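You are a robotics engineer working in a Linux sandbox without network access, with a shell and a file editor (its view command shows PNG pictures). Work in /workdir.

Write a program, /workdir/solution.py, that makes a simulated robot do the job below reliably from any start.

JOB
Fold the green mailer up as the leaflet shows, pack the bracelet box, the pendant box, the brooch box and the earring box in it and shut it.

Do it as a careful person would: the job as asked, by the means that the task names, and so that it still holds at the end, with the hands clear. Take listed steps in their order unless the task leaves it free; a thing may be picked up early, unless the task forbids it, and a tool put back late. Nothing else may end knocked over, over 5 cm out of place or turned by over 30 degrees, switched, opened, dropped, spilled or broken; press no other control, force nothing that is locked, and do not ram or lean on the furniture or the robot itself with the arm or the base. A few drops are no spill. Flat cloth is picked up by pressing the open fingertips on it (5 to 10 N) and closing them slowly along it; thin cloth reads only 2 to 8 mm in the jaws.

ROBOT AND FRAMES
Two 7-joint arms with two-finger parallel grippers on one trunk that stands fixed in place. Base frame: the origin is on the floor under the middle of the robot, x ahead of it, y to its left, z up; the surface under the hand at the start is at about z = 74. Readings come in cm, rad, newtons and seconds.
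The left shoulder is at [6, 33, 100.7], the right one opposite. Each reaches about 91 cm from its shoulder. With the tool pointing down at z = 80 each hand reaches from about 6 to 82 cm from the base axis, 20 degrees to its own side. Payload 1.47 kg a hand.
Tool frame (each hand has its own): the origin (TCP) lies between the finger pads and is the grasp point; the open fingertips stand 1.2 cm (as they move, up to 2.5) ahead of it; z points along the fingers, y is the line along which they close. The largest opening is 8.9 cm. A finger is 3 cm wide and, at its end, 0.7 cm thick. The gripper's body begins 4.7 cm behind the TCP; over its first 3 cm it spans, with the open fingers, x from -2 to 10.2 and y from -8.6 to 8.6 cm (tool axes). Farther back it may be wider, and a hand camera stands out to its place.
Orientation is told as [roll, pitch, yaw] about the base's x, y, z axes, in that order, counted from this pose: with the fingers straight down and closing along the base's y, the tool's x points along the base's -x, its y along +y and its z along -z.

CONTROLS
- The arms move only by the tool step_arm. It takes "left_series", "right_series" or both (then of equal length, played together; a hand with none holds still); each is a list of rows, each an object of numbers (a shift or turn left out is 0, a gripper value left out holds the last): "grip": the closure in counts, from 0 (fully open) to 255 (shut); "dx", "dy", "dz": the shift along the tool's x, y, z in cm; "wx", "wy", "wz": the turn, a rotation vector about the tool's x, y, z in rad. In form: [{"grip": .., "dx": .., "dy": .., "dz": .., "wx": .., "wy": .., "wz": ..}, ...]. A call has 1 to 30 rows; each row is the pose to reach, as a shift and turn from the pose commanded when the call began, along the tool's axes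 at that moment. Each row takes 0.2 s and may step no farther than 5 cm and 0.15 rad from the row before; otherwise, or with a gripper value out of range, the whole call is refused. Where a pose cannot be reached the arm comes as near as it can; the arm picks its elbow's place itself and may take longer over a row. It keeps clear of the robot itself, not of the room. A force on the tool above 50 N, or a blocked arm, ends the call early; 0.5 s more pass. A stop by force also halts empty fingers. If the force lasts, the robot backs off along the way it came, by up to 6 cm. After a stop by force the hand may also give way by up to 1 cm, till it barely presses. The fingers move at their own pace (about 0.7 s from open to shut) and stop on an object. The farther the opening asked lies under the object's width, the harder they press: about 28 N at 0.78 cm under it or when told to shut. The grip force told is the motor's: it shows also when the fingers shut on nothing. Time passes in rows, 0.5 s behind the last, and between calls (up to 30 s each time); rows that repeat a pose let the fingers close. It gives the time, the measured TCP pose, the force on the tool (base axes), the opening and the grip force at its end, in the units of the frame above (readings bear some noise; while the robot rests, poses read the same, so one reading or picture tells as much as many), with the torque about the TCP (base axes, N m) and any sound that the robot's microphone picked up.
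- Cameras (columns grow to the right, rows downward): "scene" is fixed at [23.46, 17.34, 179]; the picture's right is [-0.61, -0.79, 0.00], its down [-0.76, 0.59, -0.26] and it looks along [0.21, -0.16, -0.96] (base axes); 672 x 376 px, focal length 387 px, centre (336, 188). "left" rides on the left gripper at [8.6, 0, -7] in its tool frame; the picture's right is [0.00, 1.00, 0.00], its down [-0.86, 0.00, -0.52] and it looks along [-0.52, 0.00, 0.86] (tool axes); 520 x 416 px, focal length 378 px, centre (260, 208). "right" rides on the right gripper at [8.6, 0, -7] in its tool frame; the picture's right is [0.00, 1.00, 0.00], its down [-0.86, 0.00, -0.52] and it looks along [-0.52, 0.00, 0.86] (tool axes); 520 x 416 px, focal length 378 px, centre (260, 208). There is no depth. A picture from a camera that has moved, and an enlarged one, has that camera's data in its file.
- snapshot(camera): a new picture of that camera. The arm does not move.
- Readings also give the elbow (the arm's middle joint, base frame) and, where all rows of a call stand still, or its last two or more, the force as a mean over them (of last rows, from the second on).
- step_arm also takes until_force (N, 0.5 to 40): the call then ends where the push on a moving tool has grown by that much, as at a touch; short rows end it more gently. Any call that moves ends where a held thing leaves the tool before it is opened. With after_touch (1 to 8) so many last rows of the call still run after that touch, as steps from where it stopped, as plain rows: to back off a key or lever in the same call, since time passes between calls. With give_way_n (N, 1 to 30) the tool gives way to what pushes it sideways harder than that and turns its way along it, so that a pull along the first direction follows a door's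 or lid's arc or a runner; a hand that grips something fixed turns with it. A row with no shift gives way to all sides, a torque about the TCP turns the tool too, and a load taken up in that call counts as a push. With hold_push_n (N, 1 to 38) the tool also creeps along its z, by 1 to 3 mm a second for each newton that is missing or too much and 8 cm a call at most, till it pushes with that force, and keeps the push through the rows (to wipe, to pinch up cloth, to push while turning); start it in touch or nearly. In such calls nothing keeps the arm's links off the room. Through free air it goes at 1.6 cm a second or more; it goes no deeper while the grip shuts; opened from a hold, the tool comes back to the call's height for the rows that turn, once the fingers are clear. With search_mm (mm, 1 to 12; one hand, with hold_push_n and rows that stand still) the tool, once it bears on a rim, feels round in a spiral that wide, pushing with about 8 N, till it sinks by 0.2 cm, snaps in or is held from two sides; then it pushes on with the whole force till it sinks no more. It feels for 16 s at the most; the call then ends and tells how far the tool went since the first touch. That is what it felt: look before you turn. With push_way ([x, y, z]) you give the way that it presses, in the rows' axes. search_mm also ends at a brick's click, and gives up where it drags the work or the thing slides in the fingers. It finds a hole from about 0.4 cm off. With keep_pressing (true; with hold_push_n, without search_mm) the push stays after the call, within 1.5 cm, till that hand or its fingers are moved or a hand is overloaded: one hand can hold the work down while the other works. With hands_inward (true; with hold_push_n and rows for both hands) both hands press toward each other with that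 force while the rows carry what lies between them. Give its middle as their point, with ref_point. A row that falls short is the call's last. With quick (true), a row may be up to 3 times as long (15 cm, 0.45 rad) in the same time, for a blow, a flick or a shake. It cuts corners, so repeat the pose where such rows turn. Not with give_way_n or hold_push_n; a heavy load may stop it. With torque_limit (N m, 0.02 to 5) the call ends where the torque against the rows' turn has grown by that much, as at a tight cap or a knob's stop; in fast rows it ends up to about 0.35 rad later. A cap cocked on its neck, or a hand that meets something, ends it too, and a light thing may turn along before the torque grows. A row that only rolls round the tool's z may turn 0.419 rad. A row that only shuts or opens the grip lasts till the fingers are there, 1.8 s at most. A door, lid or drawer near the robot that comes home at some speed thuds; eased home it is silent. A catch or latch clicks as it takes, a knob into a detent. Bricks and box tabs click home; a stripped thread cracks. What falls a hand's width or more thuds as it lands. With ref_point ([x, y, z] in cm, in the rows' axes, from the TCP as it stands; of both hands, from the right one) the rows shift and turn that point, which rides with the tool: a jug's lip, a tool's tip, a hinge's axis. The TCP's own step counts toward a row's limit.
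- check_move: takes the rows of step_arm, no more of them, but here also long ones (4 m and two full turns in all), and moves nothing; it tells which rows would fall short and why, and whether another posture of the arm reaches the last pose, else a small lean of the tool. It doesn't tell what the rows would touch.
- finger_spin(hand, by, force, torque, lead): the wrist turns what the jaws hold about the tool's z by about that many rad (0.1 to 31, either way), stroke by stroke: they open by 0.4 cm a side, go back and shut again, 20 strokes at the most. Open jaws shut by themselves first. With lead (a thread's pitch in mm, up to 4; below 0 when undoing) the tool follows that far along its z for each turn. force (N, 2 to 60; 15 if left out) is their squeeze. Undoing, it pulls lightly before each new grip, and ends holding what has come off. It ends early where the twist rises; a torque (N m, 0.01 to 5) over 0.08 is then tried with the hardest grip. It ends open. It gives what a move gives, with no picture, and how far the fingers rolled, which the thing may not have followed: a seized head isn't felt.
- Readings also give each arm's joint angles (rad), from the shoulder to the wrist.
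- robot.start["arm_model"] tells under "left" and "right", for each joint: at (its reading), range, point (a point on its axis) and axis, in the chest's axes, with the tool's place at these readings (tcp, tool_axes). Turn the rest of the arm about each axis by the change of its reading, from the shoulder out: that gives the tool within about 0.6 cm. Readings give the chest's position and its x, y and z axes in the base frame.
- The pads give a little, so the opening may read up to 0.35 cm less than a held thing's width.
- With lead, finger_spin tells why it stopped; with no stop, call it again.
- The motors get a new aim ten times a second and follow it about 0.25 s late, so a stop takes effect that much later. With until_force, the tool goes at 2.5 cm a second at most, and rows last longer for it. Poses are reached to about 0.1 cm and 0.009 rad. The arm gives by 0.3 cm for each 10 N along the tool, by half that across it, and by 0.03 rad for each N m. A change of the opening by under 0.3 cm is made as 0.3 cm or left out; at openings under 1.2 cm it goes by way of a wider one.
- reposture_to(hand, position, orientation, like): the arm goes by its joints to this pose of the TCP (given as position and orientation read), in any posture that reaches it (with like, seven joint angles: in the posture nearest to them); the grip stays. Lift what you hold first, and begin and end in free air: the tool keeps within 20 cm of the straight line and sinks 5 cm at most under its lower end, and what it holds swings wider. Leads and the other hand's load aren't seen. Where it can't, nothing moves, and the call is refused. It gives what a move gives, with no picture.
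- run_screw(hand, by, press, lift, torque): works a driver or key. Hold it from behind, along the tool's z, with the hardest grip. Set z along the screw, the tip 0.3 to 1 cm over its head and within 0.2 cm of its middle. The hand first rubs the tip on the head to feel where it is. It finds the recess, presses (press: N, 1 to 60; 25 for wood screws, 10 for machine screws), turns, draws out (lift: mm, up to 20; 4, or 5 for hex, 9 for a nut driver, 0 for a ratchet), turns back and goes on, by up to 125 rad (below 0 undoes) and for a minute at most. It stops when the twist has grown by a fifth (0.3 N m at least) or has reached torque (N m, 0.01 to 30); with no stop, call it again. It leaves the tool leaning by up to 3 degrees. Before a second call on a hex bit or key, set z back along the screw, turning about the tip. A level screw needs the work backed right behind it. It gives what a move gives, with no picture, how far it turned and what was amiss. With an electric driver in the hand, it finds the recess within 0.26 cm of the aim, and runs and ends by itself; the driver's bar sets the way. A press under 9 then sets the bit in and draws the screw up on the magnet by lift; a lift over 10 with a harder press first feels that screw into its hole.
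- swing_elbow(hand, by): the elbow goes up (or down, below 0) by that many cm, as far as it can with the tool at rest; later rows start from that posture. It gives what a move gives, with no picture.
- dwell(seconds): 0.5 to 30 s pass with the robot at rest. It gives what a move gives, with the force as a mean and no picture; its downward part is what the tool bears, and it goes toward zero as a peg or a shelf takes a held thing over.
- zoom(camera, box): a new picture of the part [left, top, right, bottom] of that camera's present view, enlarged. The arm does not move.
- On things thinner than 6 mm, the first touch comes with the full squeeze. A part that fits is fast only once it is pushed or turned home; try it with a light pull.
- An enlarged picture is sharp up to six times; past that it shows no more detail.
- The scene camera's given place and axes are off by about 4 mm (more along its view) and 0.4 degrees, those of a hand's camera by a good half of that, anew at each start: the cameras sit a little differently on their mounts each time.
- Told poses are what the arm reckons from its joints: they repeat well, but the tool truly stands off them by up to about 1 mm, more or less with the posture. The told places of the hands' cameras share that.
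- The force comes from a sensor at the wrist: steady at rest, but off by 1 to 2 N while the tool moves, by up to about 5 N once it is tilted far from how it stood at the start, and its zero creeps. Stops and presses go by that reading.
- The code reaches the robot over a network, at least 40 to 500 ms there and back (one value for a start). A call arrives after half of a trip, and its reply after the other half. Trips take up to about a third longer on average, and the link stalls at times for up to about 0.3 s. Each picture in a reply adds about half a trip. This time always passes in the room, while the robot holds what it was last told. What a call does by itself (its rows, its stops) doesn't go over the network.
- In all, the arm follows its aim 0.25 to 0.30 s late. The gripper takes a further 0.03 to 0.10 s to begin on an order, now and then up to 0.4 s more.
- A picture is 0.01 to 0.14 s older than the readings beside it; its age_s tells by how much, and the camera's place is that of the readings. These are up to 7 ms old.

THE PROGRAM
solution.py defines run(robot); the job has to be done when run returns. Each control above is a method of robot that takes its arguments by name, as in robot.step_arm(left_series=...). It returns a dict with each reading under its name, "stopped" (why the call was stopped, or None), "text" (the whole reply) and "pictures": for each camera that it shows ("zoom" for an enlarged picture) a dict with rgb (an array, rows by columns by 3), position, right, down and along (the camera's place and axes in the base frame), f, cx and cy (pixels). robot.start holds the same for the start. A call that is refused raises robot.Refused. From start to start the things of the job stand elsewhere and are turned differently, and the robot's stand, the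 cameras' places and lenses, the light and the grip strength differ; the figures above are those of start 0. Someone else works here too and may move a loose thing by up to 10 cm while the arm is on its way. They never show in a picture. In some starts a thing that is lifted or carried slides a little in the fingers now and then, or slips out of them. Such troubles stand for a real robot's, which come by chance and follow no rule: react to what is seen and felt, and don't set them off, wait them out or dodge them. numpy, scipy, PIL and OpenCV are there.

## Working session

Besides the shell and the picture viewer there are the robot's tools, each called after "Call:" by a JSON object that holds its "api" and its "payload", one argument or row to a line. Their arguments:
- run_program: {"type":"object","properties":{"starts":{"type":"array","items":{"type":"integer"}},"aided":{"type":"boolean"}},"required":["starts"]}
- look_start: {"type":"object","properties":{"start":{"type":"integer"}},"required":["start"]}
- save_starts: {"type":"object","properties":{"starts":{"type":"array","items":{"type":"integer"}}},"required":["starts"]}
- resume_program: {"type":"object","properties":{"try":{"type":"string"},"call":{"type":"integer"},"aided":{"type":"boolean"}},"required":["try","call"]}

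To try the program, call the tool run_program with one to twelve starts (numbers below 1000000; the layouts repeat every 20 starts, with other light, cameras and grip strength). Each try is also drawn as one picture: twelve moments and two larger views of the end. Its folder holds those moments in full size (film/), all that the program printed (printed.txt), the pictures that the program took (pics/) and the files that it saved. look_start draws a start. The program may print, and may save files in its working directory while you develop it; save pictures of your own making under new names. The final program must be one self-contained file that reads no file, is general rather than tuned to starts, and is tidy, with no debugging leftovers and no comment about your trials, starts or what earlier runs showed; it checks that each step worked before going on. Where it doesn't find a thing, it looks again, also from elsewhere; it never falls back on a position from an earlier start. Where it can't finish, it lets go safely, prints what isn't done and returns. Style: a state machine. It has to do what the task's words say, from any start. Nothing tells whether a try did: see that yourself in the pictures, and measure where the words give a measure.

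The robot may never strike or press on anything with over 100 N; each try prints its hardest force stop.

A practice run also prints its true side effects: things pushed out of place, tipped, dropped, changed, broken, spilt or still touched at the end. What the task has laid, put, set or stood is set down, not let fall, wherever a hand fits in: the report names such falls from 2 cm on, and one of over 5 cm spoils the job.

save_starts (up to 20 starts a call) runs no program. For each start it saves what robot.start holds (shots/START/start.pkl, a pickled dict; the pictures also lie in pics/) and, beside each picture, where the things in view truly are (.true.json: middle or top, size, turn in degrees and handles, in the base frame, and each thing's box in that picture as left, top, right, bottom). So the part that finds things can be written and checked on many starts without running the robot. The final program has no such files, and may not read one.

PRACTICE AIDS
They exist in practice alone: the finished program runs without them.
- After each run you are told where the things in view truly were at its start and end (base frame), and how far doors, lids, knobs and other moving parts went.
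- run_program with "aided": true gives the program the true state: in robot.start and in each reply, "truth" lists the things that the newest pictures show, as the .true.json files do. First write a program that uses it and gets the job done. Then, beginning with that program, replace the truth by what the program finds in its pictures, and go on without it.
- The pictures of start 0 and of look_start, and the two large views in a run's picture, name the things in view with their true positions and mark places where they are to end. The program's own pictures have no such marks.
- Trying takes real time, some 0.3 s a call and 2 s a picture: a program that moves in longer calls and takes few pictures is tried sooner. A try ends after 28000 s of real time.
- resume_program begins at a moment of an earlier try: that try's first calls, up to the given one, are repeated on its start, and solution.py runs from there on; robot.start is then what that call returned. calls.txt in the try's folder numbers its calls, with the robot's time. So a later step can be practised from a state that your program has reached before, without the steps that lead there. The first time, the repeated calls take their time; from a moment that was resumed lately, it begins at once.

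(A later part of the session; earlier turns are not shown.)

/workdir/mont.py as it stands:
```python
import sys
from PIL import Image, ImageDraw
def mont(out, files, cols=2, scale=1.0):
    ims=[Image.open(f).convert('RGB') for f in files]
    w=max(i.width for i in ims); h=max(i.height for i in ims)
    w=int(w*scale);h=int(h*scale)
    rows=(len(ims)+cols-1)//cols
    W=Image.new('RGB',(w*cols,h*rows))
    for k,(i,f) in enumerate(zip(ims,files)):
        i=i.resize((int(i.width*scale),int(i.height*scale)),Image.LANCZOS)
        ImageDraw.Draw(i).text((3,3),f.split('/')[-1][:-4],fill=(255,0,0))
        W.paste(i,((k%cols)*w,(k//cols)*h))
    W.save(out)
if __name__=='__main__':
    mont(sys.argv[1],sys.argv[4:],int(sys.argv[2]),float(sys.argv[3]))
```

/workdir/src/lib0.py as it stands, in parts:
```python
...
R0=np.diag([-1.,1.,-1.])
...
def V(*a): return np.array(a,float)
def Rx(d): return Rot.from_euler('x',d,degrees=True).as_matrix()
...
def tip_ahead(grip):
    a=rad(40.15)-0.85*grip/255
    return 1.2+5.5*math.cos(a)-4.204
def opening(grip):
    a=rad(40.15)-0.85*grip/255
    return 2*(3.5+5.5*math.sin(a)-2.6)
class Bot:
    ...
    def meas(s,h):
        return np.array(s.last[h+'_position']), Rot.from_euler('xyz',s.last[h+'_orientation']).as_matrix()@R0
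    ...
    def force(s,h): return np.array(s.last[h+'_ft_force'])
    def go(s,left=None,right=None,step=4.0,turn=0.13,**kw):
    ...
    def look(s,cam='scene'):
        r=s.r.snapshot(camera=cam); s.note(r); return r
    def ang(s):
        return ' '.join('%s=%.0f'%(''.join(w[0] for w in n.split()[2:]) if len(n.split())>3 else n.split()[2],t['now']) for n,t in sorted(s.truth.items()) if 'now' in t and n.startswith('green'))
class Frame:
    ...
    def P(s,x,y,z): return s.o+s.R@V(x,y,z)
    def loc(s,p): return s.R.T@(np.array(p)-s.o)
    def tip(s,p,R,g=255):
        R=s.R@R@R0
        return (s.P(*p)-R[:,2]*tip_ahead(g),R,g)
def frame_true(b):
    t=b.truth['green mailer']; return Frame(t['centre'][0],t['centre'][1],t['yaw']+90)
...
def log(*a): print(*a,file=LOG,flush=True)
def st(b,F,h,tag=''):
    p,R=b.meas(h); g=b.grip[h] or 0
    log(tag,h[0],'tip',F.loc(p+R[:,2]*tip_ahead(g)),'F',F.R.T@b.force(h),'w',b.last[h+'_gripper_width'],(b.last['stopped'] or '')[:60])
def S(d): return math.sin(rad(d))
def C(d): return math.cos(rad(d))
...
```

```bash
cd /workdir; d=$(ls -d runs/* | tail -1); cat $d/log.txt; ls $d/pics | grep png | tr '\n' ' '
```

```text
 l tip [0.03 6.93 0.29] F [-2.6  1.9 11.1] w 0.0 
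 r tip [-13.94  -7.     0.03] F [-0.2  0.1  0.2] w 0.0 
touch r tip [-12.96  -7.     0.06] F [0.  0.1 0.1] w 0.0 stopped in row 13 (right hand): the force on the tool change
 l tip [0.05 6.92 0.31] F [-0.2  0.5  1.5] w 0.0 stopped in row 13 (right hand): the force on the tool change
0 r tip [-12.82  -7.     0.06] F [-0.1  0.1  0.2] w 0.0 
bw=-0 fw=0 lbe=0 lfe=0 liw=-0 llw=0 low=0 lwt=-0 rfe=0 riw=0 row=0 rwt=-0
3 r tip [-12.85  -7.01   0.29] F [-0.1 -0.1  0. ] w 0.0 
bw=-0 fw=0 lbe=0 lfe=0 liw=-0 llw=0 low=0 lwt=-0 rfe=0 riw=0 row=0 rwt=-0
6 r tip [-12.83  -6.97   0.64] F [-0.1 -0.1  0.3] w 0.0 
bw=-0 fw=0 lbe=0 lfe=0 liw=-0 llw=0 low=0 lwt=-0 rfe=0 riw=0 row=0 rwt=-0
10 r tip [-12.75  -6.92   1.1 ] F [0.  0.  0.1] w 0.0 
bw=-0 fw=0 lbe=0 lfe=0 liw=-0 llw=0 low=0 lwt=-0 rfe=0 riw=0 row=0 rwt=-0
15 r tip [-12.65  -6.99   1.55] F [ 0.  -0.2 -0.1] w 0.0 
bw=-0 fw=0 lbe=0 lfe=0 liw=-0 llw=0 low=0 lwt=-0 rfe=0 riw=0 row=0 rwt=-0
20 r tip [-12.49  -7.04   2.06] F [ 0.1 -0.1  0. ] w 0.0 
bw=-0 fw=0 lbe=0 lfe=0 liw=-0 llw=0 low=0 lwt=-0 rfe=0 riw=0 row=0 rwt=-0
30 r tip [-12.    -6.99   3.  ] F [0.  0.1 0.2] w 0.0 
bw=-0 fw=0 lbe=0 lfe=0 liw=-0 llw=0 low=0 lwt=-0 rfe=0 riw=0 row=0 rwt=-0
40 r tip [-11.48  -6.96   3.84] F [-0.1 -0.1  0.2] w 0.0 
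bw=-0 fw=0 lbe=0 lfe=0 liw=-0 llw=0 low=0 lwt=-0 rfe=0 riw=0 row=0 rwt=-0
 r tip [-10.55  -6.95   3.01] F [-0.3 -0.2  0.2] w 0.0 
bw=-0 fw=0 lbe=0 lfe=0 liw=-0 llw=0 low=0 lwt=-0 rfe=0 riw=-0 row=0 rwt=-0
 r tip [-9.52 -6.98  3.01] F [-0.2  0.   0.2] w 0.0 
bw=-0 fw=0 lbe=0 lfe=0 liw=-0 llw=0 low=0 lwt=-0 rfe=0 riw=-0 row=0 rwt=-0
 r tip [-8.51 -6.97  3.48] F [-0.2  0.1  0.3] w 0.0 
bw=-0 fw=0 lbe=0 lfe=0 liw=-0 llw=0 low=0 lwt=-0 rfe=0 riw=-0 row=0 rwt=-0
 r tip [-7.66 -6.99  3.98] F [-0.2  0.   0.2] w 0.0 
bw=-0 fw=-0 lbe=0 lfe=0 liw=-0 llw=0 low=0 lwt=-0 rfe=0 riw=-0 row=0 rwt=-0
 r tip [-9.09 -6.94  3.97] F [-0.1 -0.1  0.1] w 0.0 
bw=-0 fw=-0 lbe=0 lfe=0 liw=-0 llw=0 low=0 lwt=-0 rfe=0 riw=-0 row=0 rwt=-0
 r tip [-11.06  -6.99   3.98] F [0.  0.1 0.2] w 0.0 
bw=-0 fw=-0 lbe=0 lfe=0 liw=-0 llw=0 low=0 lwt=-0 rfe=0 riw=-0 row=0 rwt=-0
 r tip [-7.05 -7.04  3.99] F [-0.3 -0.1  0.4] w 0.0 
bw=-0 fw=-0 lbe=0 lfe=0 liw=-0 llw=0 low=0 lwt=-0 rfe=0 riw=0 row=-0 rwt=-0
 r tip [-6.01 -7.03  4.02] F [-0.4  0.   0.1] w 0.0 
bw=-0 fw=-0 lbe=0 lfe=0 liw=-0 llw=0 low=0 lwt=-0 rfe=0 riw=0 row=-0 rwt=-0
 r tip [-5.01 -7.    3.99] F [-0.2  0.   0.2] w 0.0 
bw=-0 fw=-0 lbe=0 lfe=0 liw=-0 llw=0 low=0 lwt=-0 rfe=0 riw=0 row=-0 rwt=-0
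 r tip [-7.07 -7.02  4.01] F [-0.2  0.2  0.1] w 0.0 
bw=-0 fw=-0 lbe=0 lfe=0 liw=-0 llw=0 low=0 lwt=-0 rfe=0 riw=0 row=-0 rwt=0
 r tip [-9.05 -7.    4.04] F [-0.3  0.   0.4] w 0.0 
bw=-0 fw=-0 lbe=0 lfe=0 liw=-0 llw=0 low=0 lwt=-0 rfe=0 riw=0 row=-0 rwt=0
 r tip [-11.05  -6.98   4.06] F [-0.2 -0.1 -0.2] w 0.0 
bw=-0 fw=-0 lbe=0 lfe=0 liw=-0 llw=0 low=0 lwt=-0 rfe=0 riw=0 row=-0 rwt=0
bw=-0 fw=-0 lbe=0 lfe=0 liw=-0 llw=0 low=0 lwt=-0 rfe=0 riw=0 row=-0 rwt=0
{'name': 'green mailer', 'centre': [41.1, 2.6, 74.1], 'size': [19.6, 11.3, 0.3], 'yaw': -89.0, 'tilt': 0, 'foot_top_z': [74.0, 74.3]}
000_left.png 000_right.png 000_scene.png 014_right.png 015_left.png 018_left.png 020_left.png 022_left.png 024_left.png 027_left.png 029_left.png 031_left.png 034_left.png 036_left.png 038_left.png 040_left.png 043_left.png 046_left.png 
```

```bash
cd /workdir; cat > src/e2.py <<'EOF'
def run(robot):
    b=Bot(robot); F=frame_true(b)
    b.go(left=[F.tip((0,7,8),I,255),F.tip((0,7,.8),I,255)],right=[F.tip((-14,-7,8),I,255),F.tip((-14,-7,.5),I,255)])
    b.go(left=[F.tip((0,7,.3),I,255)],right=[F.tip((-13.2,-7,.05),I,255)],step=0.2); st(b,F,'left'); st(b,F,'right')
    r=b.go(left=[b.cmd['left']]*5,hold_push_n=20,keep_pressing=True); st(b,F,'left');log(r['text'].split('\n')[-1])
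    r=b.go(right=[b.cmd['right']]*5,hold_push_n=4,push_way=[-1,0,0]); st(b,F,'right','touch'); st(b,F,'left');log(r['text'].split('\n')[-1])
    x0=F.loc(b.meas('right')[0])[0]; L=5.85
    for a in (3,6,10,15,20,30,40):
        r=b.go(right=[F.tip((x0+0.1+L*(1-C(a)),-7,.05+L*S(a)),I,255)],step=0.2); st(b,F,'right',a); log(b.truth['green mailer front wall']['now'] if 'green mailer front wall' in b.truth else b.ang())
    st(b,F,'left')
    b.look('right'); b.look('left')
    for x,z in ((-10.5,3.0),(-9.5,3.0),(-8.5,3.5),(-7.6,4),(-9,4),(-11,4),(-7,4),(-6,4),(-5,4),(-7,4),(-9,4),(-11,4)):
        r=b.go(right=[F.tip((x,-7,z),I,255)],step=0.4); st(b,F,'right'); log(b.truth['green mailer front wall']['now'])
    robot.dwell(seconds=20); b.look('left'); log(b.ang()); log(b.truth['green mailer'])
EOF
cat src/lib0.py src/e2.py > solution.py
```

```text
(no output)
```

Call:
{"api": "run_program", "payload": {
  "starts": [18],
  "aided": true
}}

```text
start 18: the program ran to its end; ended at 55 s after 27 calls; force stops 0; side effects: mailer is still touched; picture: runs/005_start18/film.png
truly, at the start (base frame, cm): green mailer middle [40.9, 2.6, 74.1], turned -90.0 degrees; bracelet box middle [55.2, 19.9, 74.8], turned 167.0 degrees; green mailer inside top [41.3, 2.6, 74.3], turned -90.0 degrees; pendant box middle [33.6, -35.7, 74.8], turned -130.0 degrees; brooch box middle [65.1, -29.6, 74.8], turned 153.0 degrees; earring box middle [62.6, 28.1, 74.8], turned -103.0 degrees; green mailer left wall top middle [40.9, 18.7, 74.1], turned to 0.0 degrees (shut 90.0, open 0.0); green mailer left inner wall middle [41.0, 21.9, 74.1], turned to 0.0 degrees (shut 90.0, open 0.0); green mailer left outer wall middle [40.9, 15.4, 74.1], turned to -0.0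 degrees (shut 90.0, open 0.0); green mailer left back ear middle [49.4, 14.6, 74.1], turned to 0.0 degrees (shut 90.0, open 0.0); green mailer left front ear middle [32.5, 14.6, 74.1], turned to -0.0 degrees (shut 90.0, open 0.0); green mailer right inner wall middle [40.8, -16.7, 74.1], turned to 0.0 degrees (shut 90.0, open 0.0); green mailer right wall top middle [40.8, -13.5, 74.1], turned to 0.0 degrees (shut 90.0, open 0.0); green mailer left lid wing middle [58.1, 13.4, 74.1], turned to 0.0 degrees (shut 90.0, open 0.0); green mailer right outer wall middle [40.9, -10.2, 74.1], turned to -0.0 degrees (shut 90.0, open 0.0); green mailer back wall middle [49.5, 2.6, 74.1], turned to -0.0 degrees (shut 90.0, open 0.0)
truly, at the end (base frame, cm): green mailer middle [41.3, 2.5, 74.1], turned -89.0 degrees; bracelet box middle [55.2, 19.9, 74.8], turned 167.0 degrees; green mailer inside top [41.7, 2.5, 74.3], turned -89.0 degrees; pendant box middle [33.6, -35.7, 74.8], turned -130.0 degrees; brooch box middle [65.1, -29.6, 74.8], turned 153.0 degrees; earring box middle [62.6, 28.1, 74.8], turned -103.0 degrees; green mailer left outer wall middle [41.2, 15.3, 74.2], turned to 0.0 degrees (shut 90.0, open 0.0); green mailer right front ear middle [32.9, -9.6, 74.2], turned to 0.0 degrees (shut 90.0, open 0.0); green mailer left wall top middle [41.1, 18.6, 74.2], turned to -0.0 degrees (shut 90.0, open 0.0); green mailer front wall middle [32.7, 2.4, 74.2], turned to 0.8 degrees (shut 90.0, open 0.0); green mailer left front ear middle [32.7, 14.4, 74.2], turned to 0.0 degrees (shut 90.0, open 0.0); green mailer left back ear middle [49.6, 14.6, 74.2], turned to 0.0 degrees (shut 90.0, open 0.0); green mailer back wall middle [49.9, 2.6, 74.1], turned to 0.0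 degrees (shut 90.0, open 0.0); green mailer left inner wall middle [41.1, 21.8, 74.2], turned to -0.0 degrees (shut 90.0, open 0.0); green mailer right outer wall middle [41.4, -10.3, 74.1], turned to -0.0 degrees (shut 90.0, open 0.0); green mailer right wall top middle [41.5, -13.6, 74.1], turned to 0.0 degrees (shut 90.0, open 0.0)
truly, parts that move: green mailer left wall top turns from 90 (shut) to 0 (open) degrees: 0 at the start, 0 to 0 on the way, -0 at the end; green mailer left inner wall turns from 90 (shut) to 0 (open) degrees: 0 at the start, 0 to 0 on the way, -0 at the end; green mailer left outer wall turns from 90 (shut) to 0 (open) degrees: -0 at the start, -0 to -0 on the way, 0 at the end; green mailer left back ear turns from 90 (shut) to 0 (open) degrees: 0 at the start, 0 to 0 on the way, 0 at the end; green mailer left front ear turns from 90 (shut) to 0 (open) degrees: -0 at the start, -0 to -0 on the way, 0 at the end; green mailer right inner wall turns from 90 (shut) to 0 (open) degrees: 0 at the start, 0 to 0 on the way, -0 at the end; green mailer right wall top turns from 90 (shut) to 0 (open) degrees: 0 at the start, 0 to 0 on the way, 0 at the end; green mailer left lid wing turns from 90 (shut) to 0 (open) degrees: 0 at the start, 0 to 0 on the way, 0 at the end
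```

```bash
cd /workdir; d=$(ls -d runs/* | tail -1); cat $d/log.txt; ls $d/pics | grep png | tr '\n' ' '
```

```text
 l tip [-0.01  6.97  0.31] F [ 0.1 -0.2  0.7] w 0.0 
 r tip [-13.17  -6.93   0.06] F [-0.2  0.   0.1] w 0.0 
 l tip [0.06 6.93 0.27] F [-6.2  4.2 20.5] w 0.0 
chest axes: [[1.0, 0.0, 0.0004], [0.0, 1.0, 0.0], [-0.0004, 0.0, 1.0]]
touch r tip [-12.81  -7.06   0.05] F [-2.4 -1.3  0.5] w 0.0 
 l tip [0.15 6.9  0.27] F [-5.5  3.9 19.8] w 0.0 
chest axes: [[1.0, 0.0, 0.0004], [0.0, 1.0, 0.0], [-0.0004, 0.0, 1.0]]
3 r tip [-12.53  -6.88   0.41] F [-0.1 -0.1  0.3] w 0.0 
0.8
6 r tip [-12.56  -6.99   0.64] F [-0.1 -0.1  0.1] w 0.0 
0.8
10 r tip [-12.45  -6.96   1.03] F [ 0.  -0.1 -0.1] w 0.0 
0.8
15 r tip [-12.37  -6.94   1.61] F [-0.2 -0.2  0.1] w 0.0 
0.8
20 r tip [-12.22  -6.89   2.06] F [ 0.1  0.  -0.1] w 0.0 
0.8
30 r tip [-11.79  -6.96   3.03] F [0.1 0.2 0.2] w 0.0 
0.8
40 r tip [-11.3   -6.94   3.82] F [-0.1  0.1  0. ] w 0.0 
0.8
 l tip [0.26 6.84 0.28] F [-3.8  3.  18.7] w 0.0 
 r tip [-10.38  -6.95   3.07] F [-0.1  0.   0.4] w 0.0 
0.8
 r tip [-9.34 -6.94  2.98] F [-0.2 -0.1  0.4] w 0.0 
0.8
 r tip [-8.42 -6.95  3.51] F [0.1 0.2 0.2] w 0.0 
0.8
 r tip [-7.53 -6.98  4.07] F [-0.2 -0.1  0.1] w 0.0 
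0.8
 r tip [-8.9  -6.94  4.01] F [0.  0.1 0.3] w 0.0 
0.8
 r tip [-10.91  -6.95   3.97] F [-0.3 -0.2 -0.4] w 0.0 
0.8
 r tip [-6.89 -6.89  4.07] F [-0.2  0.1  0.1] w 0.0 
0.8
 r tip [-5.87 -6.89  4.03] F [-0.1 -0.1  0. ] w 0.0 
0.8
 r tip [-4.9  -6.93  4.05] F [-0.1 -0.2  0. ] w 0.0 
0.8
 r tip [-6.98 -6.95  3.99] F [-0.1  0.2  0.4] w 0.0 
0.8
 r tip [-8.85 -6.91  4.05] F [-0.1  0.   0.1] w 0.0 
0.8
 r tip [-10.99  -6.94   4.03] F [-0.2  0.   0.4] w 0.0 
0.8
bw=0 fw=1 lbe=0 lfe=0 liw=-0 llw=0 low=0 lwt=-0 rfe=0 riw=-0 row=-0 rwt=0
{'name': 'green mailer', 'centre': [41.3, 2.5, 74.1], 'size': [19.6, 11.3, 0.3], 'yaw': -89.0, 'tilt': 0, 'foot_top_z': [74.0, 74.3]}
000_left.png 000_right.png 000_scene.png 014_right.png 015_left.png 034_left.png 
```

```bash
cd /workdir; cat >> src/lib0.py <<'EOF'
def pad(F,p,R,g,side):
    """pose that puts the tip edge of one pad (side=+1: the finger at tool +y) at p"""
    R=F.R@R@R0
    return (F.P(*p)-R[:,2]*tip_ahead(g)-R[:,1]*side*opening(g)/2,R,g)
def A(b,*names):
    out=[]
    for n,t in sorted(b.truth.items()):
        if 'now' in t and n.startswith('green'):
            k=''.join(w[0] for w in n.split()[2:])
            if k in names: out.append('%s=%.0f'%(k,t['now']))
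    return ' '.join(out)
EOF
cat > src/e2.py <<'EOF'
def run(robot):
    b=Bot(robot); F=frame_true(b)
    b.go(left=[F.tip((0,7,8),I,255),F.tip((0,7,.8),I,255)],right=[F.tip((-14,-7,8),I,255),F.tip((-14,-7,.5),I,255)])
    b.go(left=[F.tip((0,7,.3),I,255)],right=[F.tip((-13.2,-7,.05),I,255)],step=0.2)
    r=b.go(left=[b.cmd['left']]*5,hold_push_n=20,keep_pressing=True); st(b,F,'left')
    L=5.85
    r=b.go(right=[b.cmd['right']]*8+[F.tip((-13.2+L*(1-C(a)),-7,.05+L*S(a)),I,255) for a in range(1,20)],hold_push_n=4,push_way=[-1,0,0]); st(b,F,'right','A'); log(A(b,'fw'))
    b.look('right')
    b.go(right=[F.tip((-16,-7,2),I,255),F.tip((-16,-7,8),I,255),pad(F,(0,-23,6),Rx(12),0,-1),pad(F,(0,-23,0.6),Rx(12),0,-1)])
    b.go(right=[pad(F,(0,-23,-0.4),Rx(12),0,-1)],step=0.1,until_force=1.5); 
    p,R=b.meas('right'); q=F.loc(p+R[:,2]*tip_ahead(0)-R[:,1]*opening(0)/2); log('pad',q); st(b,F,'left')
    z=q[2]+0.03
    b.go(right=[pad(F,(0,-22.5,z),Rx(12),0,-1)],step=0.2); b.look('right')
    way=list((F.R@Rx(12)@R0).T@F.R@V(0,1,0))
    L=12.3
    r=b.go(right=[b.cmd['right']]*8+[pad(F,(0,-22.5+L*(1-C(a)),z+L*S(a)),Rx(12),0,-1) for a in np.arange(.5,10,.5)],hold_push_n=4,push_way=way); st(b,F,'right','B'); b.look('right'); log(A(b,'row','rwt','riw'))
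    log(b.truth['green mailer'])
EOF
cat src/lib0.py src/e2.py > solution.py
```

```text
(no output)
```

Call:
{"api": "run_program", "payload": {
  "starts": [18],
  "aided": true
}}

```text
start 18: the program ran to its end; ended at 24 s after 11 calls; force stops 0; side effects: mailer is still touched; picture: runs/006_start18/film.png
truly, at the start (base frame, cm): green mailer middle [40.9, 2.6, 74.1], turned -90.0 degrees; bracelet box middle [55.2, 19.9, 74.8], turned 167.0 degrees; green mailer inside top [41.3, 2.6, 74.3], turned -90.0 degrees; pendant box middle [33.6, -35.7, 74.8], turned -130.0 degrees; brooch box middle [65.1, -29.6, 74.8], turned 153.0 degrees; earring box middle [62.6, 28.1, 74.8], turned -103.0 degrees; green mailer left wall top middle [40.9, 18.7, 74.1], turned to 0.0 degrees (shut 90.0, open 0.0); green mailer left inner wall middle [41.0, 21.9, 74.1], turned to 0.0 degrees (shut 90.0, open 0.0); green mailer left outer wall middle [40.9, 15.4, 74.1], turned to -0.0 degrees (shut 90.0, open 0.0); green mailer left back ear middle [49.4, 14.6, 74.1], turned to 0.0 degrees (shut 90.0, open 0.0); green mailer left front ear middle [32.5, 14.6, 74.1], turned to -0.0 degrees (shut 90.0, open 0.0); green mailer right inner wall middle [40.8, -16.7, 74.1], turned to 0.0 degrees (shut 90.0, open 0.0); green mailer right wall top middle [40.8, -13.5, 74.1], turned to 0.0 degrees (shut 90.0, open 0.0); green mailer left lid wing middle [58.1, 13.4, 74.1], turned to 0.0 degrees (shut 90.0, open 0.0); green mailer right outer wall middle [40.9, -10.2, 74.1], turned to -0.0 degrees (shut 90.0, open 0.0); green mailer back wall middle [49.5, 2.6, 74.1], turned to -0.0 degrees (shut 90.0, open 0.0)
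truly, at the end (base frame, cm): green mailer middle [41.3, 2.5, 74.1], turned -89.0 degrees; bracelet box middle [55.2, 19.9, 74.8], turned 167.0 degrees; green mailer inside top [41.7, 2.5, 74.3], turned -89.0 degrees; brooch box middle [65.1, -29.6, 74.8], turned 153.0 degrees; earring box middle [62.6, 28.1, 74.8], turned -103.0 degrees; green mailer right wall top middle [41.5, -13.6, 74.2], turned to 1.1 degrees (shut 90.0, open 0.0); green mailer right inner wall middle [41.5, -16.8, 74.4], turned to 1.1 degrees (shut 90.0, open 0.0); green mailer right outer wall middle [41.4, -10.3, 74.2], turned to 0.6 degrees (shut 90.0, open 0.0); green mailer left outer wall middle [41.1, 15.3, 74.2], turned to 0.0 degrees (shut 90.0, open 0.0); green mailer left wall top middle [41.1, 18.6, 74.2], turned to -0.0 degrees (shut 90.0, open 0.0); green mailer right front ear middle [33.0, -9.6, 74.2], turned to 0.0 degrees (shut 90.0, open 0.0); green mailer left front ear middle [32.7, 14.4, 74.2], turned to 0.0 degrees (shut 90.0, open 0.0); green mailer left back ear middle [49.6, 14.6, 74.2], turned to 0.0 degrees (shut 90.0, open 0.0); green mailer right back ear middle [49.9, -9.4, 74.2], turned to 0.0 degrees (shut 90.0, open 0.0); green mailer front wall middle [32.7, 2.4, 74.2], turned to 1.3 degrees (shut 90.0, open 0.0); green mailer back wall middle [49.9, 2.6, 74.1], turned to 0.0 degrees (shut 90.0, open 0.0)
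truly, parts that move: green mailer left wall top turns from 90 (shut) to 0 (open) degrees: 0 at the start, 0 to 0 on the way, -0 at the end; green mailer left inner wall turns from 90 (shut) to 0 (open) degrees: 0 at the start, 0 to 0 on the way, -0 at the end; green mailer left outer wall turns from 90 (shut) to 0 (open) degrees: -0 at the start, -0 to -0 on the way, 0 at the end; green mailer left back ear turns from 90 (shut) to 0 (open) degrees: 0 at the start, 0 to 0 on the way, 0 at the end; green mailer left front ear turns from 90 (shut) to 0 (open) degrees: -0 at the start, -0 to -0 on the way, 0 at the end; green mailer right inner wall turns from 90 (shut) to 0 (open) degrees: 0 at the start, 0 to 1.1 on the way, 1.1 at the end; green mailer right wall top turns from 90 (shut) to 0 (open) degrees: 0 at the start, 0 to 1.1 on the way, 1.1 at the end; green mailer left lid wing turns from 90 (shut) to 0 (open) degrees: 0 at the start, 0 to 0 on the way, 0 at the end
```

```bash
cd /workdir; d=$(ls -d runs/* | tail -1); cat $d/log.txt; python3 mont.py v/a.png 3 0.85 $(ls $d/pics/*.png | tail -3)
```

```text
 l tip [0.09 6.91 0.25] F [-6.5  4.5 20.4] w 0.0 
A r tip [-9.98 -6.99  1.94] F [-0.1 -0.1  0.1] w 0.0 
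fw=1
pad [  0.02 -22.99   0.11]
 l tip [0.3  6.83 0.27] F [-3.6  3.6 20. ] w 0.0 stopped in row 8 (right hand): the force on the tool changed
B r tip [  0.01 -16.49   3.06] F [-0.2 -0.1  0.1] w 8.87 
riw=1 row=1 rwt=1
{'name': 'green mailer', 'centre': [41.3, 2.5, 74.1], 'size': [19.6, 11.3, 0.3], 'yaw': -89.0, 'tilt': 0, 'foot_top_z': [74.0, 74.3]}
```

View /workdir/v/a.png

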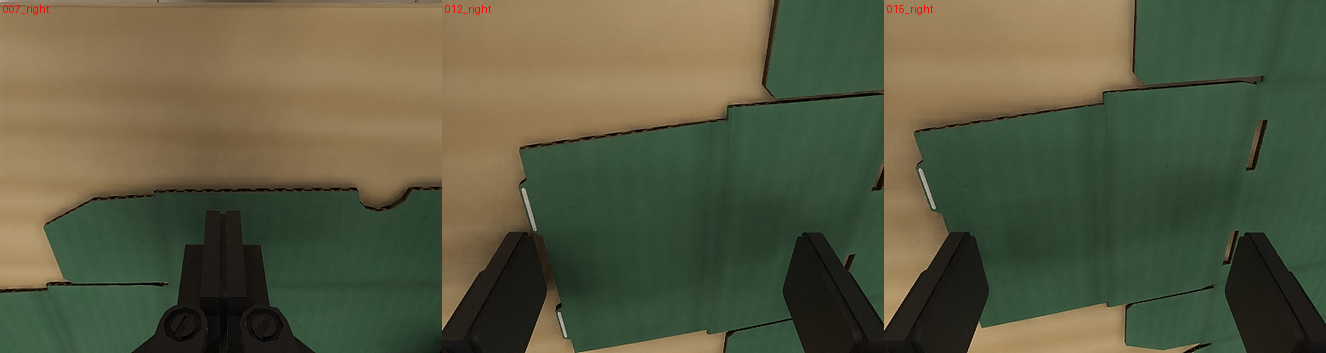

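```bash
cd /workdir; sed -i "s/out.append('%s=%.0f'/out.append('%s=%.1f'/" src/lib0.py; cat >> src/lib0.py <<'EOF'
def sp(b,F,h,side,tag='',*names):
    p,R=b.meas(h); g=b.grip[h] or 0
    log(tag,h[0],'pad',F.loc(p+R[:,2]*tip_ahead(g)+R[:,1]*side*opening(g)/2),'F',F.R.T@b.force(h),A(b,*names),(b.last['stopped'] or '')[:20])
EOF
cat > src/e2.py <<'EOF'
def run(robot):
    b=Bot(robot); F=frame_true(b); N=('row','rwt','riw')
    T=Rx(5)
    b.go(left=[F.tip((0,0,8),I,255),F.tip((0,0,.8),I,255)],right=[pad(F,(0,-23,6),T,0,-1),pad(F,(0,-23,0.6),T,0,-1)])
    b.go(left=[F.tip((0,0,.3),I,255)],step=0.2)
    r=b.go(left=[b.cmd['left']]*5,hold_push_n=25,keep_pressing=True); st(b,F,'left')
    b.go(right=[pad(F,(0,-23,-0.4),T,0,-1)],step=0.1,until_force=1.5); sp(b,F,'right',-1,'table',*N)
    z=0.07; y=-22.5
    while b.force('right')[1]>-8 and y<-21:
        b.go(right=[pad(F,(0,y,z),T,0,-1)]); sp(b,F,'right',-1,y,*N); y+=0.1
    for k in range(1,14):
        b.go(right=[pad(F,(0,y+.02*k,z+0.1*k),T,0,-1)]); sp(b,F,'right',-1,k,*N)
    for rep in range(3):
        y=-22.6
        b.go(right=[pad(F,(0,y-.5,z+1.3),T,0,-1),pad(F,(0,y-.5,z+.3),T,0,-1),pad(F,(0,y,z),T,0,-1)],step=.3); sp(b,F,'right',-1,'again',*N)
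        while b.force('right')[1]>-6 and y<-20.5:
            b.go(right=[pad(F,(0,y,z),T,0,-1)]); sp(b,F,'right',-1,y,*N); y+=0.2
        for k in range(1,6):
            b.go(right=[pad(F,(0,y+.02*k*k,z+0.3*k),T,0,-1)]); sp(b,F,'right',-1,k,*N)
    log(b.truth['green mailer'])
EOF
cat src/lib0.py src/e2.py > solution.py
```

```text
(no output)
```

Call:
{"api": "run_program", "payload": {
  "starts": [18],
  "aided": true
}}

```text
start 18: the program ran to its end; ended at 63 s after 64 calls; force stops 0; side effects: mailer is still touched; mailer right inner is still touched; picture: runs/007_start18/film.png
truly, at the start (base frame, cm): green mailer middle [40.9, 2.6, 74.1], turned -90.0 degrees; bracelet box middle [55.2, 19.9, 74.8], turned 167.0 degrees; green mailer inside top [41.3, 2.6, 74.3], turned -90.0 degrees; pendant box middle [33.6, -35.7, 74.8], turned -130.0 degrees; brooch box middle [65.1, -29.6, 74.8], turned 153.0 degrees; earring box middle [62.6, 28.1, 74.8], turned -103.0 degrees; green mailer left wall top middle [40.9, 18.7, 74.1], turned to 0.0 degrees (shut 90.0, open 0.0); green mailer left inner wall middle [41.0, 21.9, 74.1], turned to 0.0 degrees (shut 90.0, open 0.0); green mailer left outer wall middle [40.9, 15.4, 74.1], turned to -0.0 degrees (shut 90.0, open 0.0); green mailer left back ear middle [49.4, 14.6, 74.1], turned to 0.0 degrees (shut 90.0, open 0.0); green mailer left front ear middle [32.5, 14.6, 74.1], turned to -0.0 degrees (shut 90.0, open 0.0); green mailer right inner wall middle [40.8, -16.7, 74.1], turned to 0.0 degrees (shut 90.0, open 0.0); green mailer right wall top middle [40.8, -13.5, 74.1], turned to 0.0 degrees (shut 90.0, open 0.0); green mailer left lid wing middle [58.1, 13.4,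 74.1], turned to 0.0 degrees (shut 90.0, open 0.0); green mailer right outer wall middle [40.9, -10.2, 74.1], turned to -0.0 degrees (shut 90.0, open 0.0); green mailer back wall middle [49.5, 2.6, 74.1], turned to -0.0 degrees (shut 90.0, open 0.0)
truly, at the end (base frame, cm): green mailer middle [41.1, 2.9, 74.1], turned -90.0 degrees; bracelet box middle [55.2, 19.9, 74.8], turned 167.0 degrees; green mailer inside top [41.5, 2.9, 74.3], turned -90.0 degrees; brooch box middle [65.1, -29.6, 74.8], turned 153.0 degrees; earring box middle [62.6, 28.1, 74.8], turned -103.0 degrees; green mailer right inner wall middle [41.0, -16.3, 75.0], turned to 8.4 degrees (shut 90.0, open 0.0); green mailer right wall top middle [41.0, -13.2, 74.2], turned to 7.2 degrees (shut 90.0, open 0.0); green mailer right outer wall middle [41.0, -9.9, 74.1], turned to -0.0 degrees (shut 90.0, open 0.0); green mailer back wall middle [49.7, 2.8, 74.2], turned to 0.0 degrees (shut 90.0, open 0.0); green mailer front wall middle [32.5, 2.9, 74.2], turned to 0.0 degrees (shut 90.0, open 0.0); green mailer right back ear middle [49.5, -9.2, 74.2], turned to 0.0 degrees (shut 90.0, open 0.0); green mailer right front ear middle [32.6, -9.1, 74.2], turned to 0.0 degrees (shut 90.0, open 0.0); green mailer left outer wall middle [41.2, 15.7, 74.2], turned to 0.0 degrees (shut 90.0, open 0.0); green mailer left back ear middle [49.6, 14.8, 74.2], turned to 0.0 degrees (shut 90.0, open 0.0); green mailer left front ear middle [32.7, 14.9, 74.2], turned to 0.0 degrees (shut 90.0, open 0.0); green mailer left wall top middle [41.2, 19.0, 74.2], turned to -0.0 degrees (shut 90.0, open 0.0)
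truly, parts that move: green mailer left wall top turns from 90 (shut) to 0 (open) degrees: 0 at the start, 0 to 0 on the way, -0 at the end; green mailer left inner wall turns from 90 (shut) to 0 (open) degrees: 0 at the start, 0 to 0 on the way, 0 at the end; green mailer left outer wall turns from 90 (shut) to 0 (open) degrees: -0 at the start, -0 to -0 on the way, 0 at the end; green mailer left back ear turns from 90 (shut) to 0 (open) degrees: 0 at the start, 0 to 0 on the way, 0 at the end; green mailer left front ear turns from 90 (shut) to 0 (open) degrees: -0 at the start, -0 to -0 on the way, 0 at the end; green mailer right inner wall turns from 90 (shut) to 0 (open) degrees: 0 at the start, 0 to 9 on the way, 8.4 at the end; green mailer right wall top turns from 90 (shut) to 0 (open) degrees: 0 at the start, 0 to 8 on the way, 7.2 at the end; green mailer left lid wing turns from 90 (shut) to 0 (open) degrees: 0 at the start, 0 to 0 on the way, 0 at the end
```

```bash
cd /workdir; d=$(ls -d runs/* | tail -1); cat $d/log.txt | sed 's/  */ /g'
```

```text
 l tip [ 0.15 -0.11 0.26] F [-6.4 6.5 24.9] w 0.0 
table r pad [ -0.08 -22.93 0.06] F [ 0.1 -0.1 0.2] riw=-0.0 row=0.0 rwt=-0.0 stopped in row 8 (ri
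-22.5 r pad [ 0.13 -22.59 0.11] F [ 0.1 -0.1 0.3] riw=-0.0 row=0.0 rwt=-0.0 
-22.4 r pad [ 0.07 -22.43 0.12] F [0.1 0. 0.3] riw=-0.0 row=0.0 rwt=-0.0 
-22.299999999999997 r pad [ 0.12 -22.37 0.05] F [-0.2 0.1 0.2] riw=-0.0 row=0.0 rwt=-0.0 
-22.199999999999996 r pad [ 0.06 -22.26 0.04] F [-1.1 -0.5 2.9] riw=-0.0 row=0.0 rwt=-0.0 
-22.099999999999994 r pad [ 0.15 -22.18 0.07] F [-0.1 0.1 0.2] riw=-0.0 row=0.0 rwt=-0.0 
-21.999999999999993 r pad [ 0.12 -22.13 0.07] F [ 0.7 -2.6 0.2] riw=-0.0 row=0.1 rwt=-0.0 
-21.89999999999999 r pad [ 0.12 -22.13 0.08] F [ 0.8 -3.4 0.1] riw=0.0 row=0.1 rwt=0.0 
-21.79999999999999 r pad [ 0.1 -22.14 0.06] F [ 1.1 -5.5 0.3] riw=-0.0 row=0.0 rwt=-0.0 
-21.69999999999999 r pad [ 0.1 -22.13 0.06] F [ 0.8 -8.5 1.1] riw=-0.0 row=0.0 rwt=-0.0 
1 r pad [ 0.1 -22.13 0.11] F [ 1. -8.4 0.3] riw=0.3 row=0.0 rwt=0.3 
2 r pad [ 0.09 -22.09 0.23] F [ 1.9 -9.6 0.6] riw=0.9 row=0.0 rwt=0.8 
3 r pad [ 0.1 -22.11 0.29] F [ 1.7 -9.8 0.5] riw=1.3 row=-0.0 rwt=1.2 
4 r pad [ 0.08 -22.1 0.38] F [ 0.6 -11.2 0.9] riw=1.7 row=-0.0 rwt=1.5 
5 r pad [ 0.11 -22.07 0.53] F [ 0. -11.2 1. ] riw=2.4 row=-0.0 rwt=2.2 
6 r pad [ 0.1 -22.09 0.6 ] F [ 0.4 -11.3 1. ] riw=2.8 row=-0.0 rwt=2.6 
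7 r pad [ 0.09 -22.07 0.68] F [ 0.3 -11.3 1.2] riw=3.3 row=-0.0 rwt=3.0 
8 r pad [ 0.13 -22.03 0.91] F [ 0.4 -10.9 1.4] riw=4.3 row=-0.0 rwt=3.9 
9 r pad [ 0.11 -22.02 0.98] F [ 0.4 -10.5 1.5] riw=4.6 row=-0.0 rwt=4.3 
10 r pad [ 0.11 -22.01 1.05] F [ 0.3 -10.5 1.5] riw=5.0 row=-0.0 rwt=4.6 
11 r pad [ 0.13 -22.01 1.14] F [ 0.1 -10.5 1.7] riw=5.4 row=-0.0 rwt=5.0 
12 r pad [ 0.13 -21.97 1.24] F [ 0.3 -10.9 1.9] riw=6.0 row=-0.0 rwt=5.5 
13 r pad [ 0.13 -21.95 1.37] F [ 0.4 -11.4 1.9] riw=6.6 row=-0.0 rwt=6.1 
again r pad [ 0.1 -22.67 0.1 ] F [-0.2 0.1 0.3] riw=0.8 row=0.5 rwt=0.7 
-22.6 r pad [ 0.09 -22.68 0.09] F [-0.2 -0.1 0.3] riw=0.8 row=0.5 rwt=0.7 
-22.400000000000002 r pad [ 0.12 -22.46 0.09] F [-0.4 0. 0. ] riw=0.8 row=0.5 rwt=0.7 
-22.200000000000003 r pad [ 0.1 -22.28 0.12] F [-0.1 -0.1 0.1] riw=0.8 row=0.5 rwt=0.7 
-22.000000000000004 r pad [ 0.06 -22.15 0.1 ] F [ 0.5 -2. 0.2] riw=0.8 row=0.6 rwt=0.7 
-21.800000000000004 r pad [ 0.06 -22.12 0.09] F [ 1. -5.9 0.2] riw=0.8 row=0.6 rwt=0.7 
-21.600000000000005 r pad [ 0.06 -22.09 0.06] F [-0.1 -9.6 1.1] riw=0.8 row=0.5 rwt=0.7 
1 r pad [ 0.06 -22.1 0.24] F [ -0.4 -12.7 0.4] riw=0.8 row=1.4 rwt=0.7 
2 r pad [ 0.05 -22.07 0.62] F [ 0.6 -13.4 0.6] riw=1.4 row=2.3 rwt=1.8 
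3 r pad [ 0.08 -21.81 0.99] F [ -0.1 -12.4 1.8] riw=5.8 row=-0.0 rwt=5.7 
4 r pad [ 0.07 -21.76 1.24] F [ 0.5 -12.7 1.8] riw=7.2 row=-0.0 rwt=6.9 
5 r pad [ 0.07 -21.7 1.56] F [ -0.2 -15.7 3.2] riw=9.0 row=-0.0 rwt=8.0 
again r pad [ 0.11 -22.7 0.09] F [-0.5 -0.1 0.4] riw=0.8 row=0.0 rwt=0.6 
-22.6 r pad [ 0.09 -22.7 0.09] F [-0.3 -0.2 0.1] riw=0.8 row=0.0 rwt=0.6 
-22.400000000000002 r pad [ 0.04 -22.36 0.07] F [-0.1 0.1 0. ] riw=0.8 row=0.0 rwt=0.6 
-22.200000000000003 r pad [ 0.13 -22.17 0.05] F [0. 0.1 0.5] riw=0.8 row=0.0 rwt=0.6 
-22.000000000000004 r pad [ 0.07 -21.99 0.06] F [ 0. -0.2 0.2] riw=0.8 row=0.0 rwt=0.6 
-21.800000000000004 r pad [ 0.09 -21.94 0.06] F [ 0.3 -2.8 0.1] riw=0.8 row=0.0 rwt=0.6 
-21.600000000000005 r pad [ 0.07 -21.93 0.05] F [ 0.4 -5.3 0.2] riw=0.8 row=0.0 rwt=0.6 
-21.400000000000006 r pad [ 0.07 -21.92 0.04] F [ 0. -10.2 1.3] riw=0.8 row=-0.0 rwt=0.6 
1 r pad [ 0.07 -21.9 0.27] F [ 0.3 -12.6 0.4] riw=0.9 row=0.7 rwt=1.1 
2 r pad [ 0.08 -21.87 0.61] F [ 0.2 -15.5 1.1] riw=3.5 row=-0.0 rwt=3.3 
3 r pad [ 0.08 -21.85 0.88] F [ -0.6 -15. 1.7] riw=4.9 row=-0.0 rwt=4.5 
4 r pad [ 0.1 -21.62 1.25] F [ -0.7 -14.8 2.7] riw=7.0 row=-0.0 rwt=6.1 
5 r pad [ 0.1 -21.56 1.54] F [ 0.4 -16.2 3.1] riw=8.6 row=-0.0 rwt=7.5 
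again r pad [ 0.14 -22.62 0.07] F [-0.5 -0.7 1.3] riw=0.8 row=0.2 rwt=0.7 
-22.6 r pad [ 0.14 -22.62 0.07] F [ 0.5 -0.4 1. ] riw=0.8 row=0.2 rwt=0.7 
-22.400000000000002 r pad [ 0.08 -22.4 0.08] F [0. 0. 0.5] riw=0.8 row=0.2 rwt=0.7 
-22.200000000000003 r pad [ 0.07 -22.2 0.06] F [-0.1 -0.6 1.7] riw=0.8 row=0.2 rwt=0.7 
-22.000000000000004 r pad [ 0.12 -21.97 0.05] F [-0.2 -0.2 0.2] riw=0.8 row=0.2 rwt=0.7 
-21.800000000000004 r pad [ 0.11 -21.86 0.07] F [ 0.1 -0.9 2.1] riw=0.8 row=0.2 rwt=0.7 
-21.600000000000005 r pad [ 0.08 -21.77 0.05] F [-0.5 -4.3 0.7] riw=0.8 row=0.2 rwt=0.7 
-21.400000000000006 r pad [ 0.08 -21.76 0.05] F [ 0.5 -8.4 1. ] riw=0.8 row=0.2 rwt=0.7 
1 r pad [ 0.1 -21.76 0.27] F [ 0.9 -10.7 0.3] riw=0.8 row=1.2 rwt=0.7 
2 r pad [ 0.05 -21.76 0.49] F [ 1. -13.8 0.7] riw=1.4 row=1.4 rwt=1.6 
3 r pad [ 0.08 -21.69 0.88] F [ 0.4 -13.3 1.5] riw=5.0 row=-0.0 rwt=4.8 
4 r pad [ 0.1 -21.64 1.19] F [ 0.1 -15.4 2.2] riw=6.7 row=-0.0 rwt=6.1 
5 r pad [ 0.05 -21.55 1.48] F [ -0.7 -18.3 3.8] riw=8.4 row=-0.0 rwt=7.2 
{'name': 'green mailer', 'centre': [41.1, 2.9, 74.1], 'size': [19.6, 11.3, 0.3], 'yaw': -90.0, 'tilt': 0, 'foot_top_z': [74.0, 74.3]}
```

```bash
cd /workdir; cat > src/e2.py <<'EOF'
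def run(robot):
    b=Bot(robot); F=frame_true(b); N=('fw',)
    T=I
    b.go(left=[F.tip((2,8,8),Rx(-10),255),F.tip((2,8,.8),Rx(-10),255)],right=[F.tip((-14,-4,8),I,255),F.tip((-14,-4,.5),I,255)])
    b.go(left=[F.tip((2,8,.45),Rx(-10),255)],right=[F.tip((-13.2,-4,.05),I,255)],step=0.2)
    r=b.go(left=[b.cmd['left']]*5,hold_push_n=30,keep_pressing=True); st(b,F,'left')
    z=0.05; x=-13.0
    while b.force('right')[0]>-7 and x<-12:
        b.go(right=[F.tip((x,-4,z),T)]); sp(b,F,'right',0,round(x,1),*N); x+=0.1
    L=5.85
    for a in (2,4,7,10,15,20,25,30):
        b.go(right=[F.tip((x+L*(1-C(a)),-4,z+L*S(a)),T)],step=.2); sp(b,F,'right',0,a,*N)
    for xx in (-11,-10.5,-10,-9.5):
        b.go(right=[F.tip((xx,-4,2.6),T)],step=.2); sp(b,F,'right',0,xx,*N)
    for xx,zz in ((-11.5,2.6),(-9,3),(-11,3),(-8,3.5),(-11,3.5),(-7.3,4),(-11,4),(-6.3,4),(-10,4),(-5.3,3.8),(-10,4),(-4.3,3.5),(-9,4),(-3.3,3.),(-9,4)):
        b.go(right=[F.tip((xx,-4,zz),T)],step=.5); sp(b,F,'right',0,xx,*N)
    for k in range(3):
        robot.dwell(seconds=20); b.look('right'); log(A(b,'fw'))
    log(b.truth['green mailer'])
EOF
cat src/lib0.py src/e2.py > solution.py
```

```text
(no output)
```

Call:
{"api": "run_program", "payload": {
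  "starts": [18],
  "aided": true
}}

```text
start 18: the program ran to its end; ended at 124 s after 46 calls; force stops 0; side effects: mailer is still touched; picture: runs/008_start18/film.png
truly, at the start (base frame, cm): green mailer middle [40.9, 2.6, 74.1], turned -90.0 degrees; bracelet box middle [55.2, 19.9, 74.8], turned 167.0 degrees; green mailer inside top [41.3, 2.6, 74.3], turned -90.0 degrees; pendant box middle [33.6, -35.7, 74.8], turned -130.0 degrees; brooch box middle [65.1, -29.6, 74.8], turned 153.0 degrees; earring box middle [62.6, 28.1, 74.8], turned -103.0 degrees; green mailer left wall top middle [40.9, 18.7, 74.1], turned to 0.0 degrees (shut 90.0, open 0.0); green mailer left inner wall middle [41.0, 21.9, 74.1], turned to 0.0 degrees (shut 90.0, open 0.0); green mailer left outer wall middle [40.9, 15.4, 74.1], turned to -0.0 degrees (shut 90.0, open 0.0); green mailer left back ear middle [49.4, 14.6, 74.1], turned to 0.0 degrees (shut 90.0, open 0.0); green mailer left front ear middle [32.5, 14.6, 74.1], turned to -0.0 degrees (shut 90.0, open 0.0); green mailer right inner wall middle [40.8, -16.7, 74.1], turned to 0.0 degrees (shut 90.0, open 0.0); green mailer right wall top middle [40.8, -13.5, 74.1], turned to 0.0 degrees (shut 90.0, open 0.0); green mailer left lid wing middle [58.1, 13.4, 74.1], turned to 0.0 degrees (shut 90.0, open 0.0); green mailer right outer wall middle [40.9, -10.2, 74.1], turned to -0.0 degrees (shut 90.0, open 0.0); green mailer back wall middle [49.5, 2.6, 74.1], turned to -0.0 degrees (shut 90.0, open 0.0)
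truly, at the end (base frame, cm): green mailer middle [41.7, 2.2, 74.1], turned -89.0 degrees; bracelet box middle [55.2, 19.9, 74.8], turned 167.0 degrees; green mailer inside top [42.1, 2.2, 74.3], turned -89.0 degrees; pendant box middle [33.6, -35.7, 74.8], turned -130.0 degrees; brooch box middle [65.1, -29.6, 74.8], turned 153.0 degrees; earring box middle [62.6, 28.1, 74.8], turned -103.0 degrees; green mailer left outer wall middle [41.4, 15.0, 74.2], turned to 0.0 degrees (shut 90.0, open 0.0); green mailer front wall middle [33.2, 2.0, 74.2], turned to 0.7 degrees (shut 90.0, open 0.0); green mailer left back ear middle [49.9, 14.4, 74.2], turned to 0.0 degrees (shut 90.0, open 0.0); green mailer left wall top middle [41.3, 18.3, 74.2], turned to -0.0 degrees (shut 90.0, open 0.0); green mailer right front ear middle [33.5, -10.0, 74.2], turned to 0.0 degrees (shut 90.0, open 0.0); green mailer back wall middle [50.3, 2.4, 74.1], turned to 0.0 degrees (shut 90.0, open 0.0); green mailer left front ear middle [33.0, 14.0, 74.2], turned to 0.0 degrees (shut 90.0, open 0.0); green mailer left inner wall middle [41.3, 21.5, 74.2], turned to -0.0 degrees (shut 90.0, open 0.0); green mailer right outer wall middle [42.0, -10.6, 74.2], turned to -0.0 degrees (shut 90.0, open 0.0); green mailer left lid wing middle [58.6, 13.4, 74.2], turned to 0.0 degrees (shut 90.0, open 0.0)
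truly, parts that move: green mailer left wall top turns from 90 (shut) to 0 (open) degrees: 0 at the start, 0 to 0 on the way, -0 at the end; green mailer left inner wall turns from 90 (shut) to 0 (open) degrees: 0 at the start, 0 to 0 on the way, -0 at the end; green mailer left outer wall turns from 90 (shut) to 0 (open) degrees: -0 at the start, -0 to -0 on the way, 0 at the end; green mailer left back ear turns from 90 (shut) to 0 (open) degrees: 0 at the start, 0 to 0 on the way, 0 at the end; green mailer left front ear turns from 90 (shut) to 0 (open) degrees: -0 at the start, -0 to -0 on the way, 0 at the end; green mailer right inner wall turns from 90 (shut) to 0 (open) degrees: 0 at the start, 0 to 0 on the way, 0 at the end; green mailer right wall top turns from 90 (shut) to 0 (open) degrees: 0 at the start, 0 to 0 on the way, 0 at the end; green mailer left lid wing turns from 90 (shut) to 0 (open) degrees: 0 at the start, 0 to 0 on the way, 0 at the end
```

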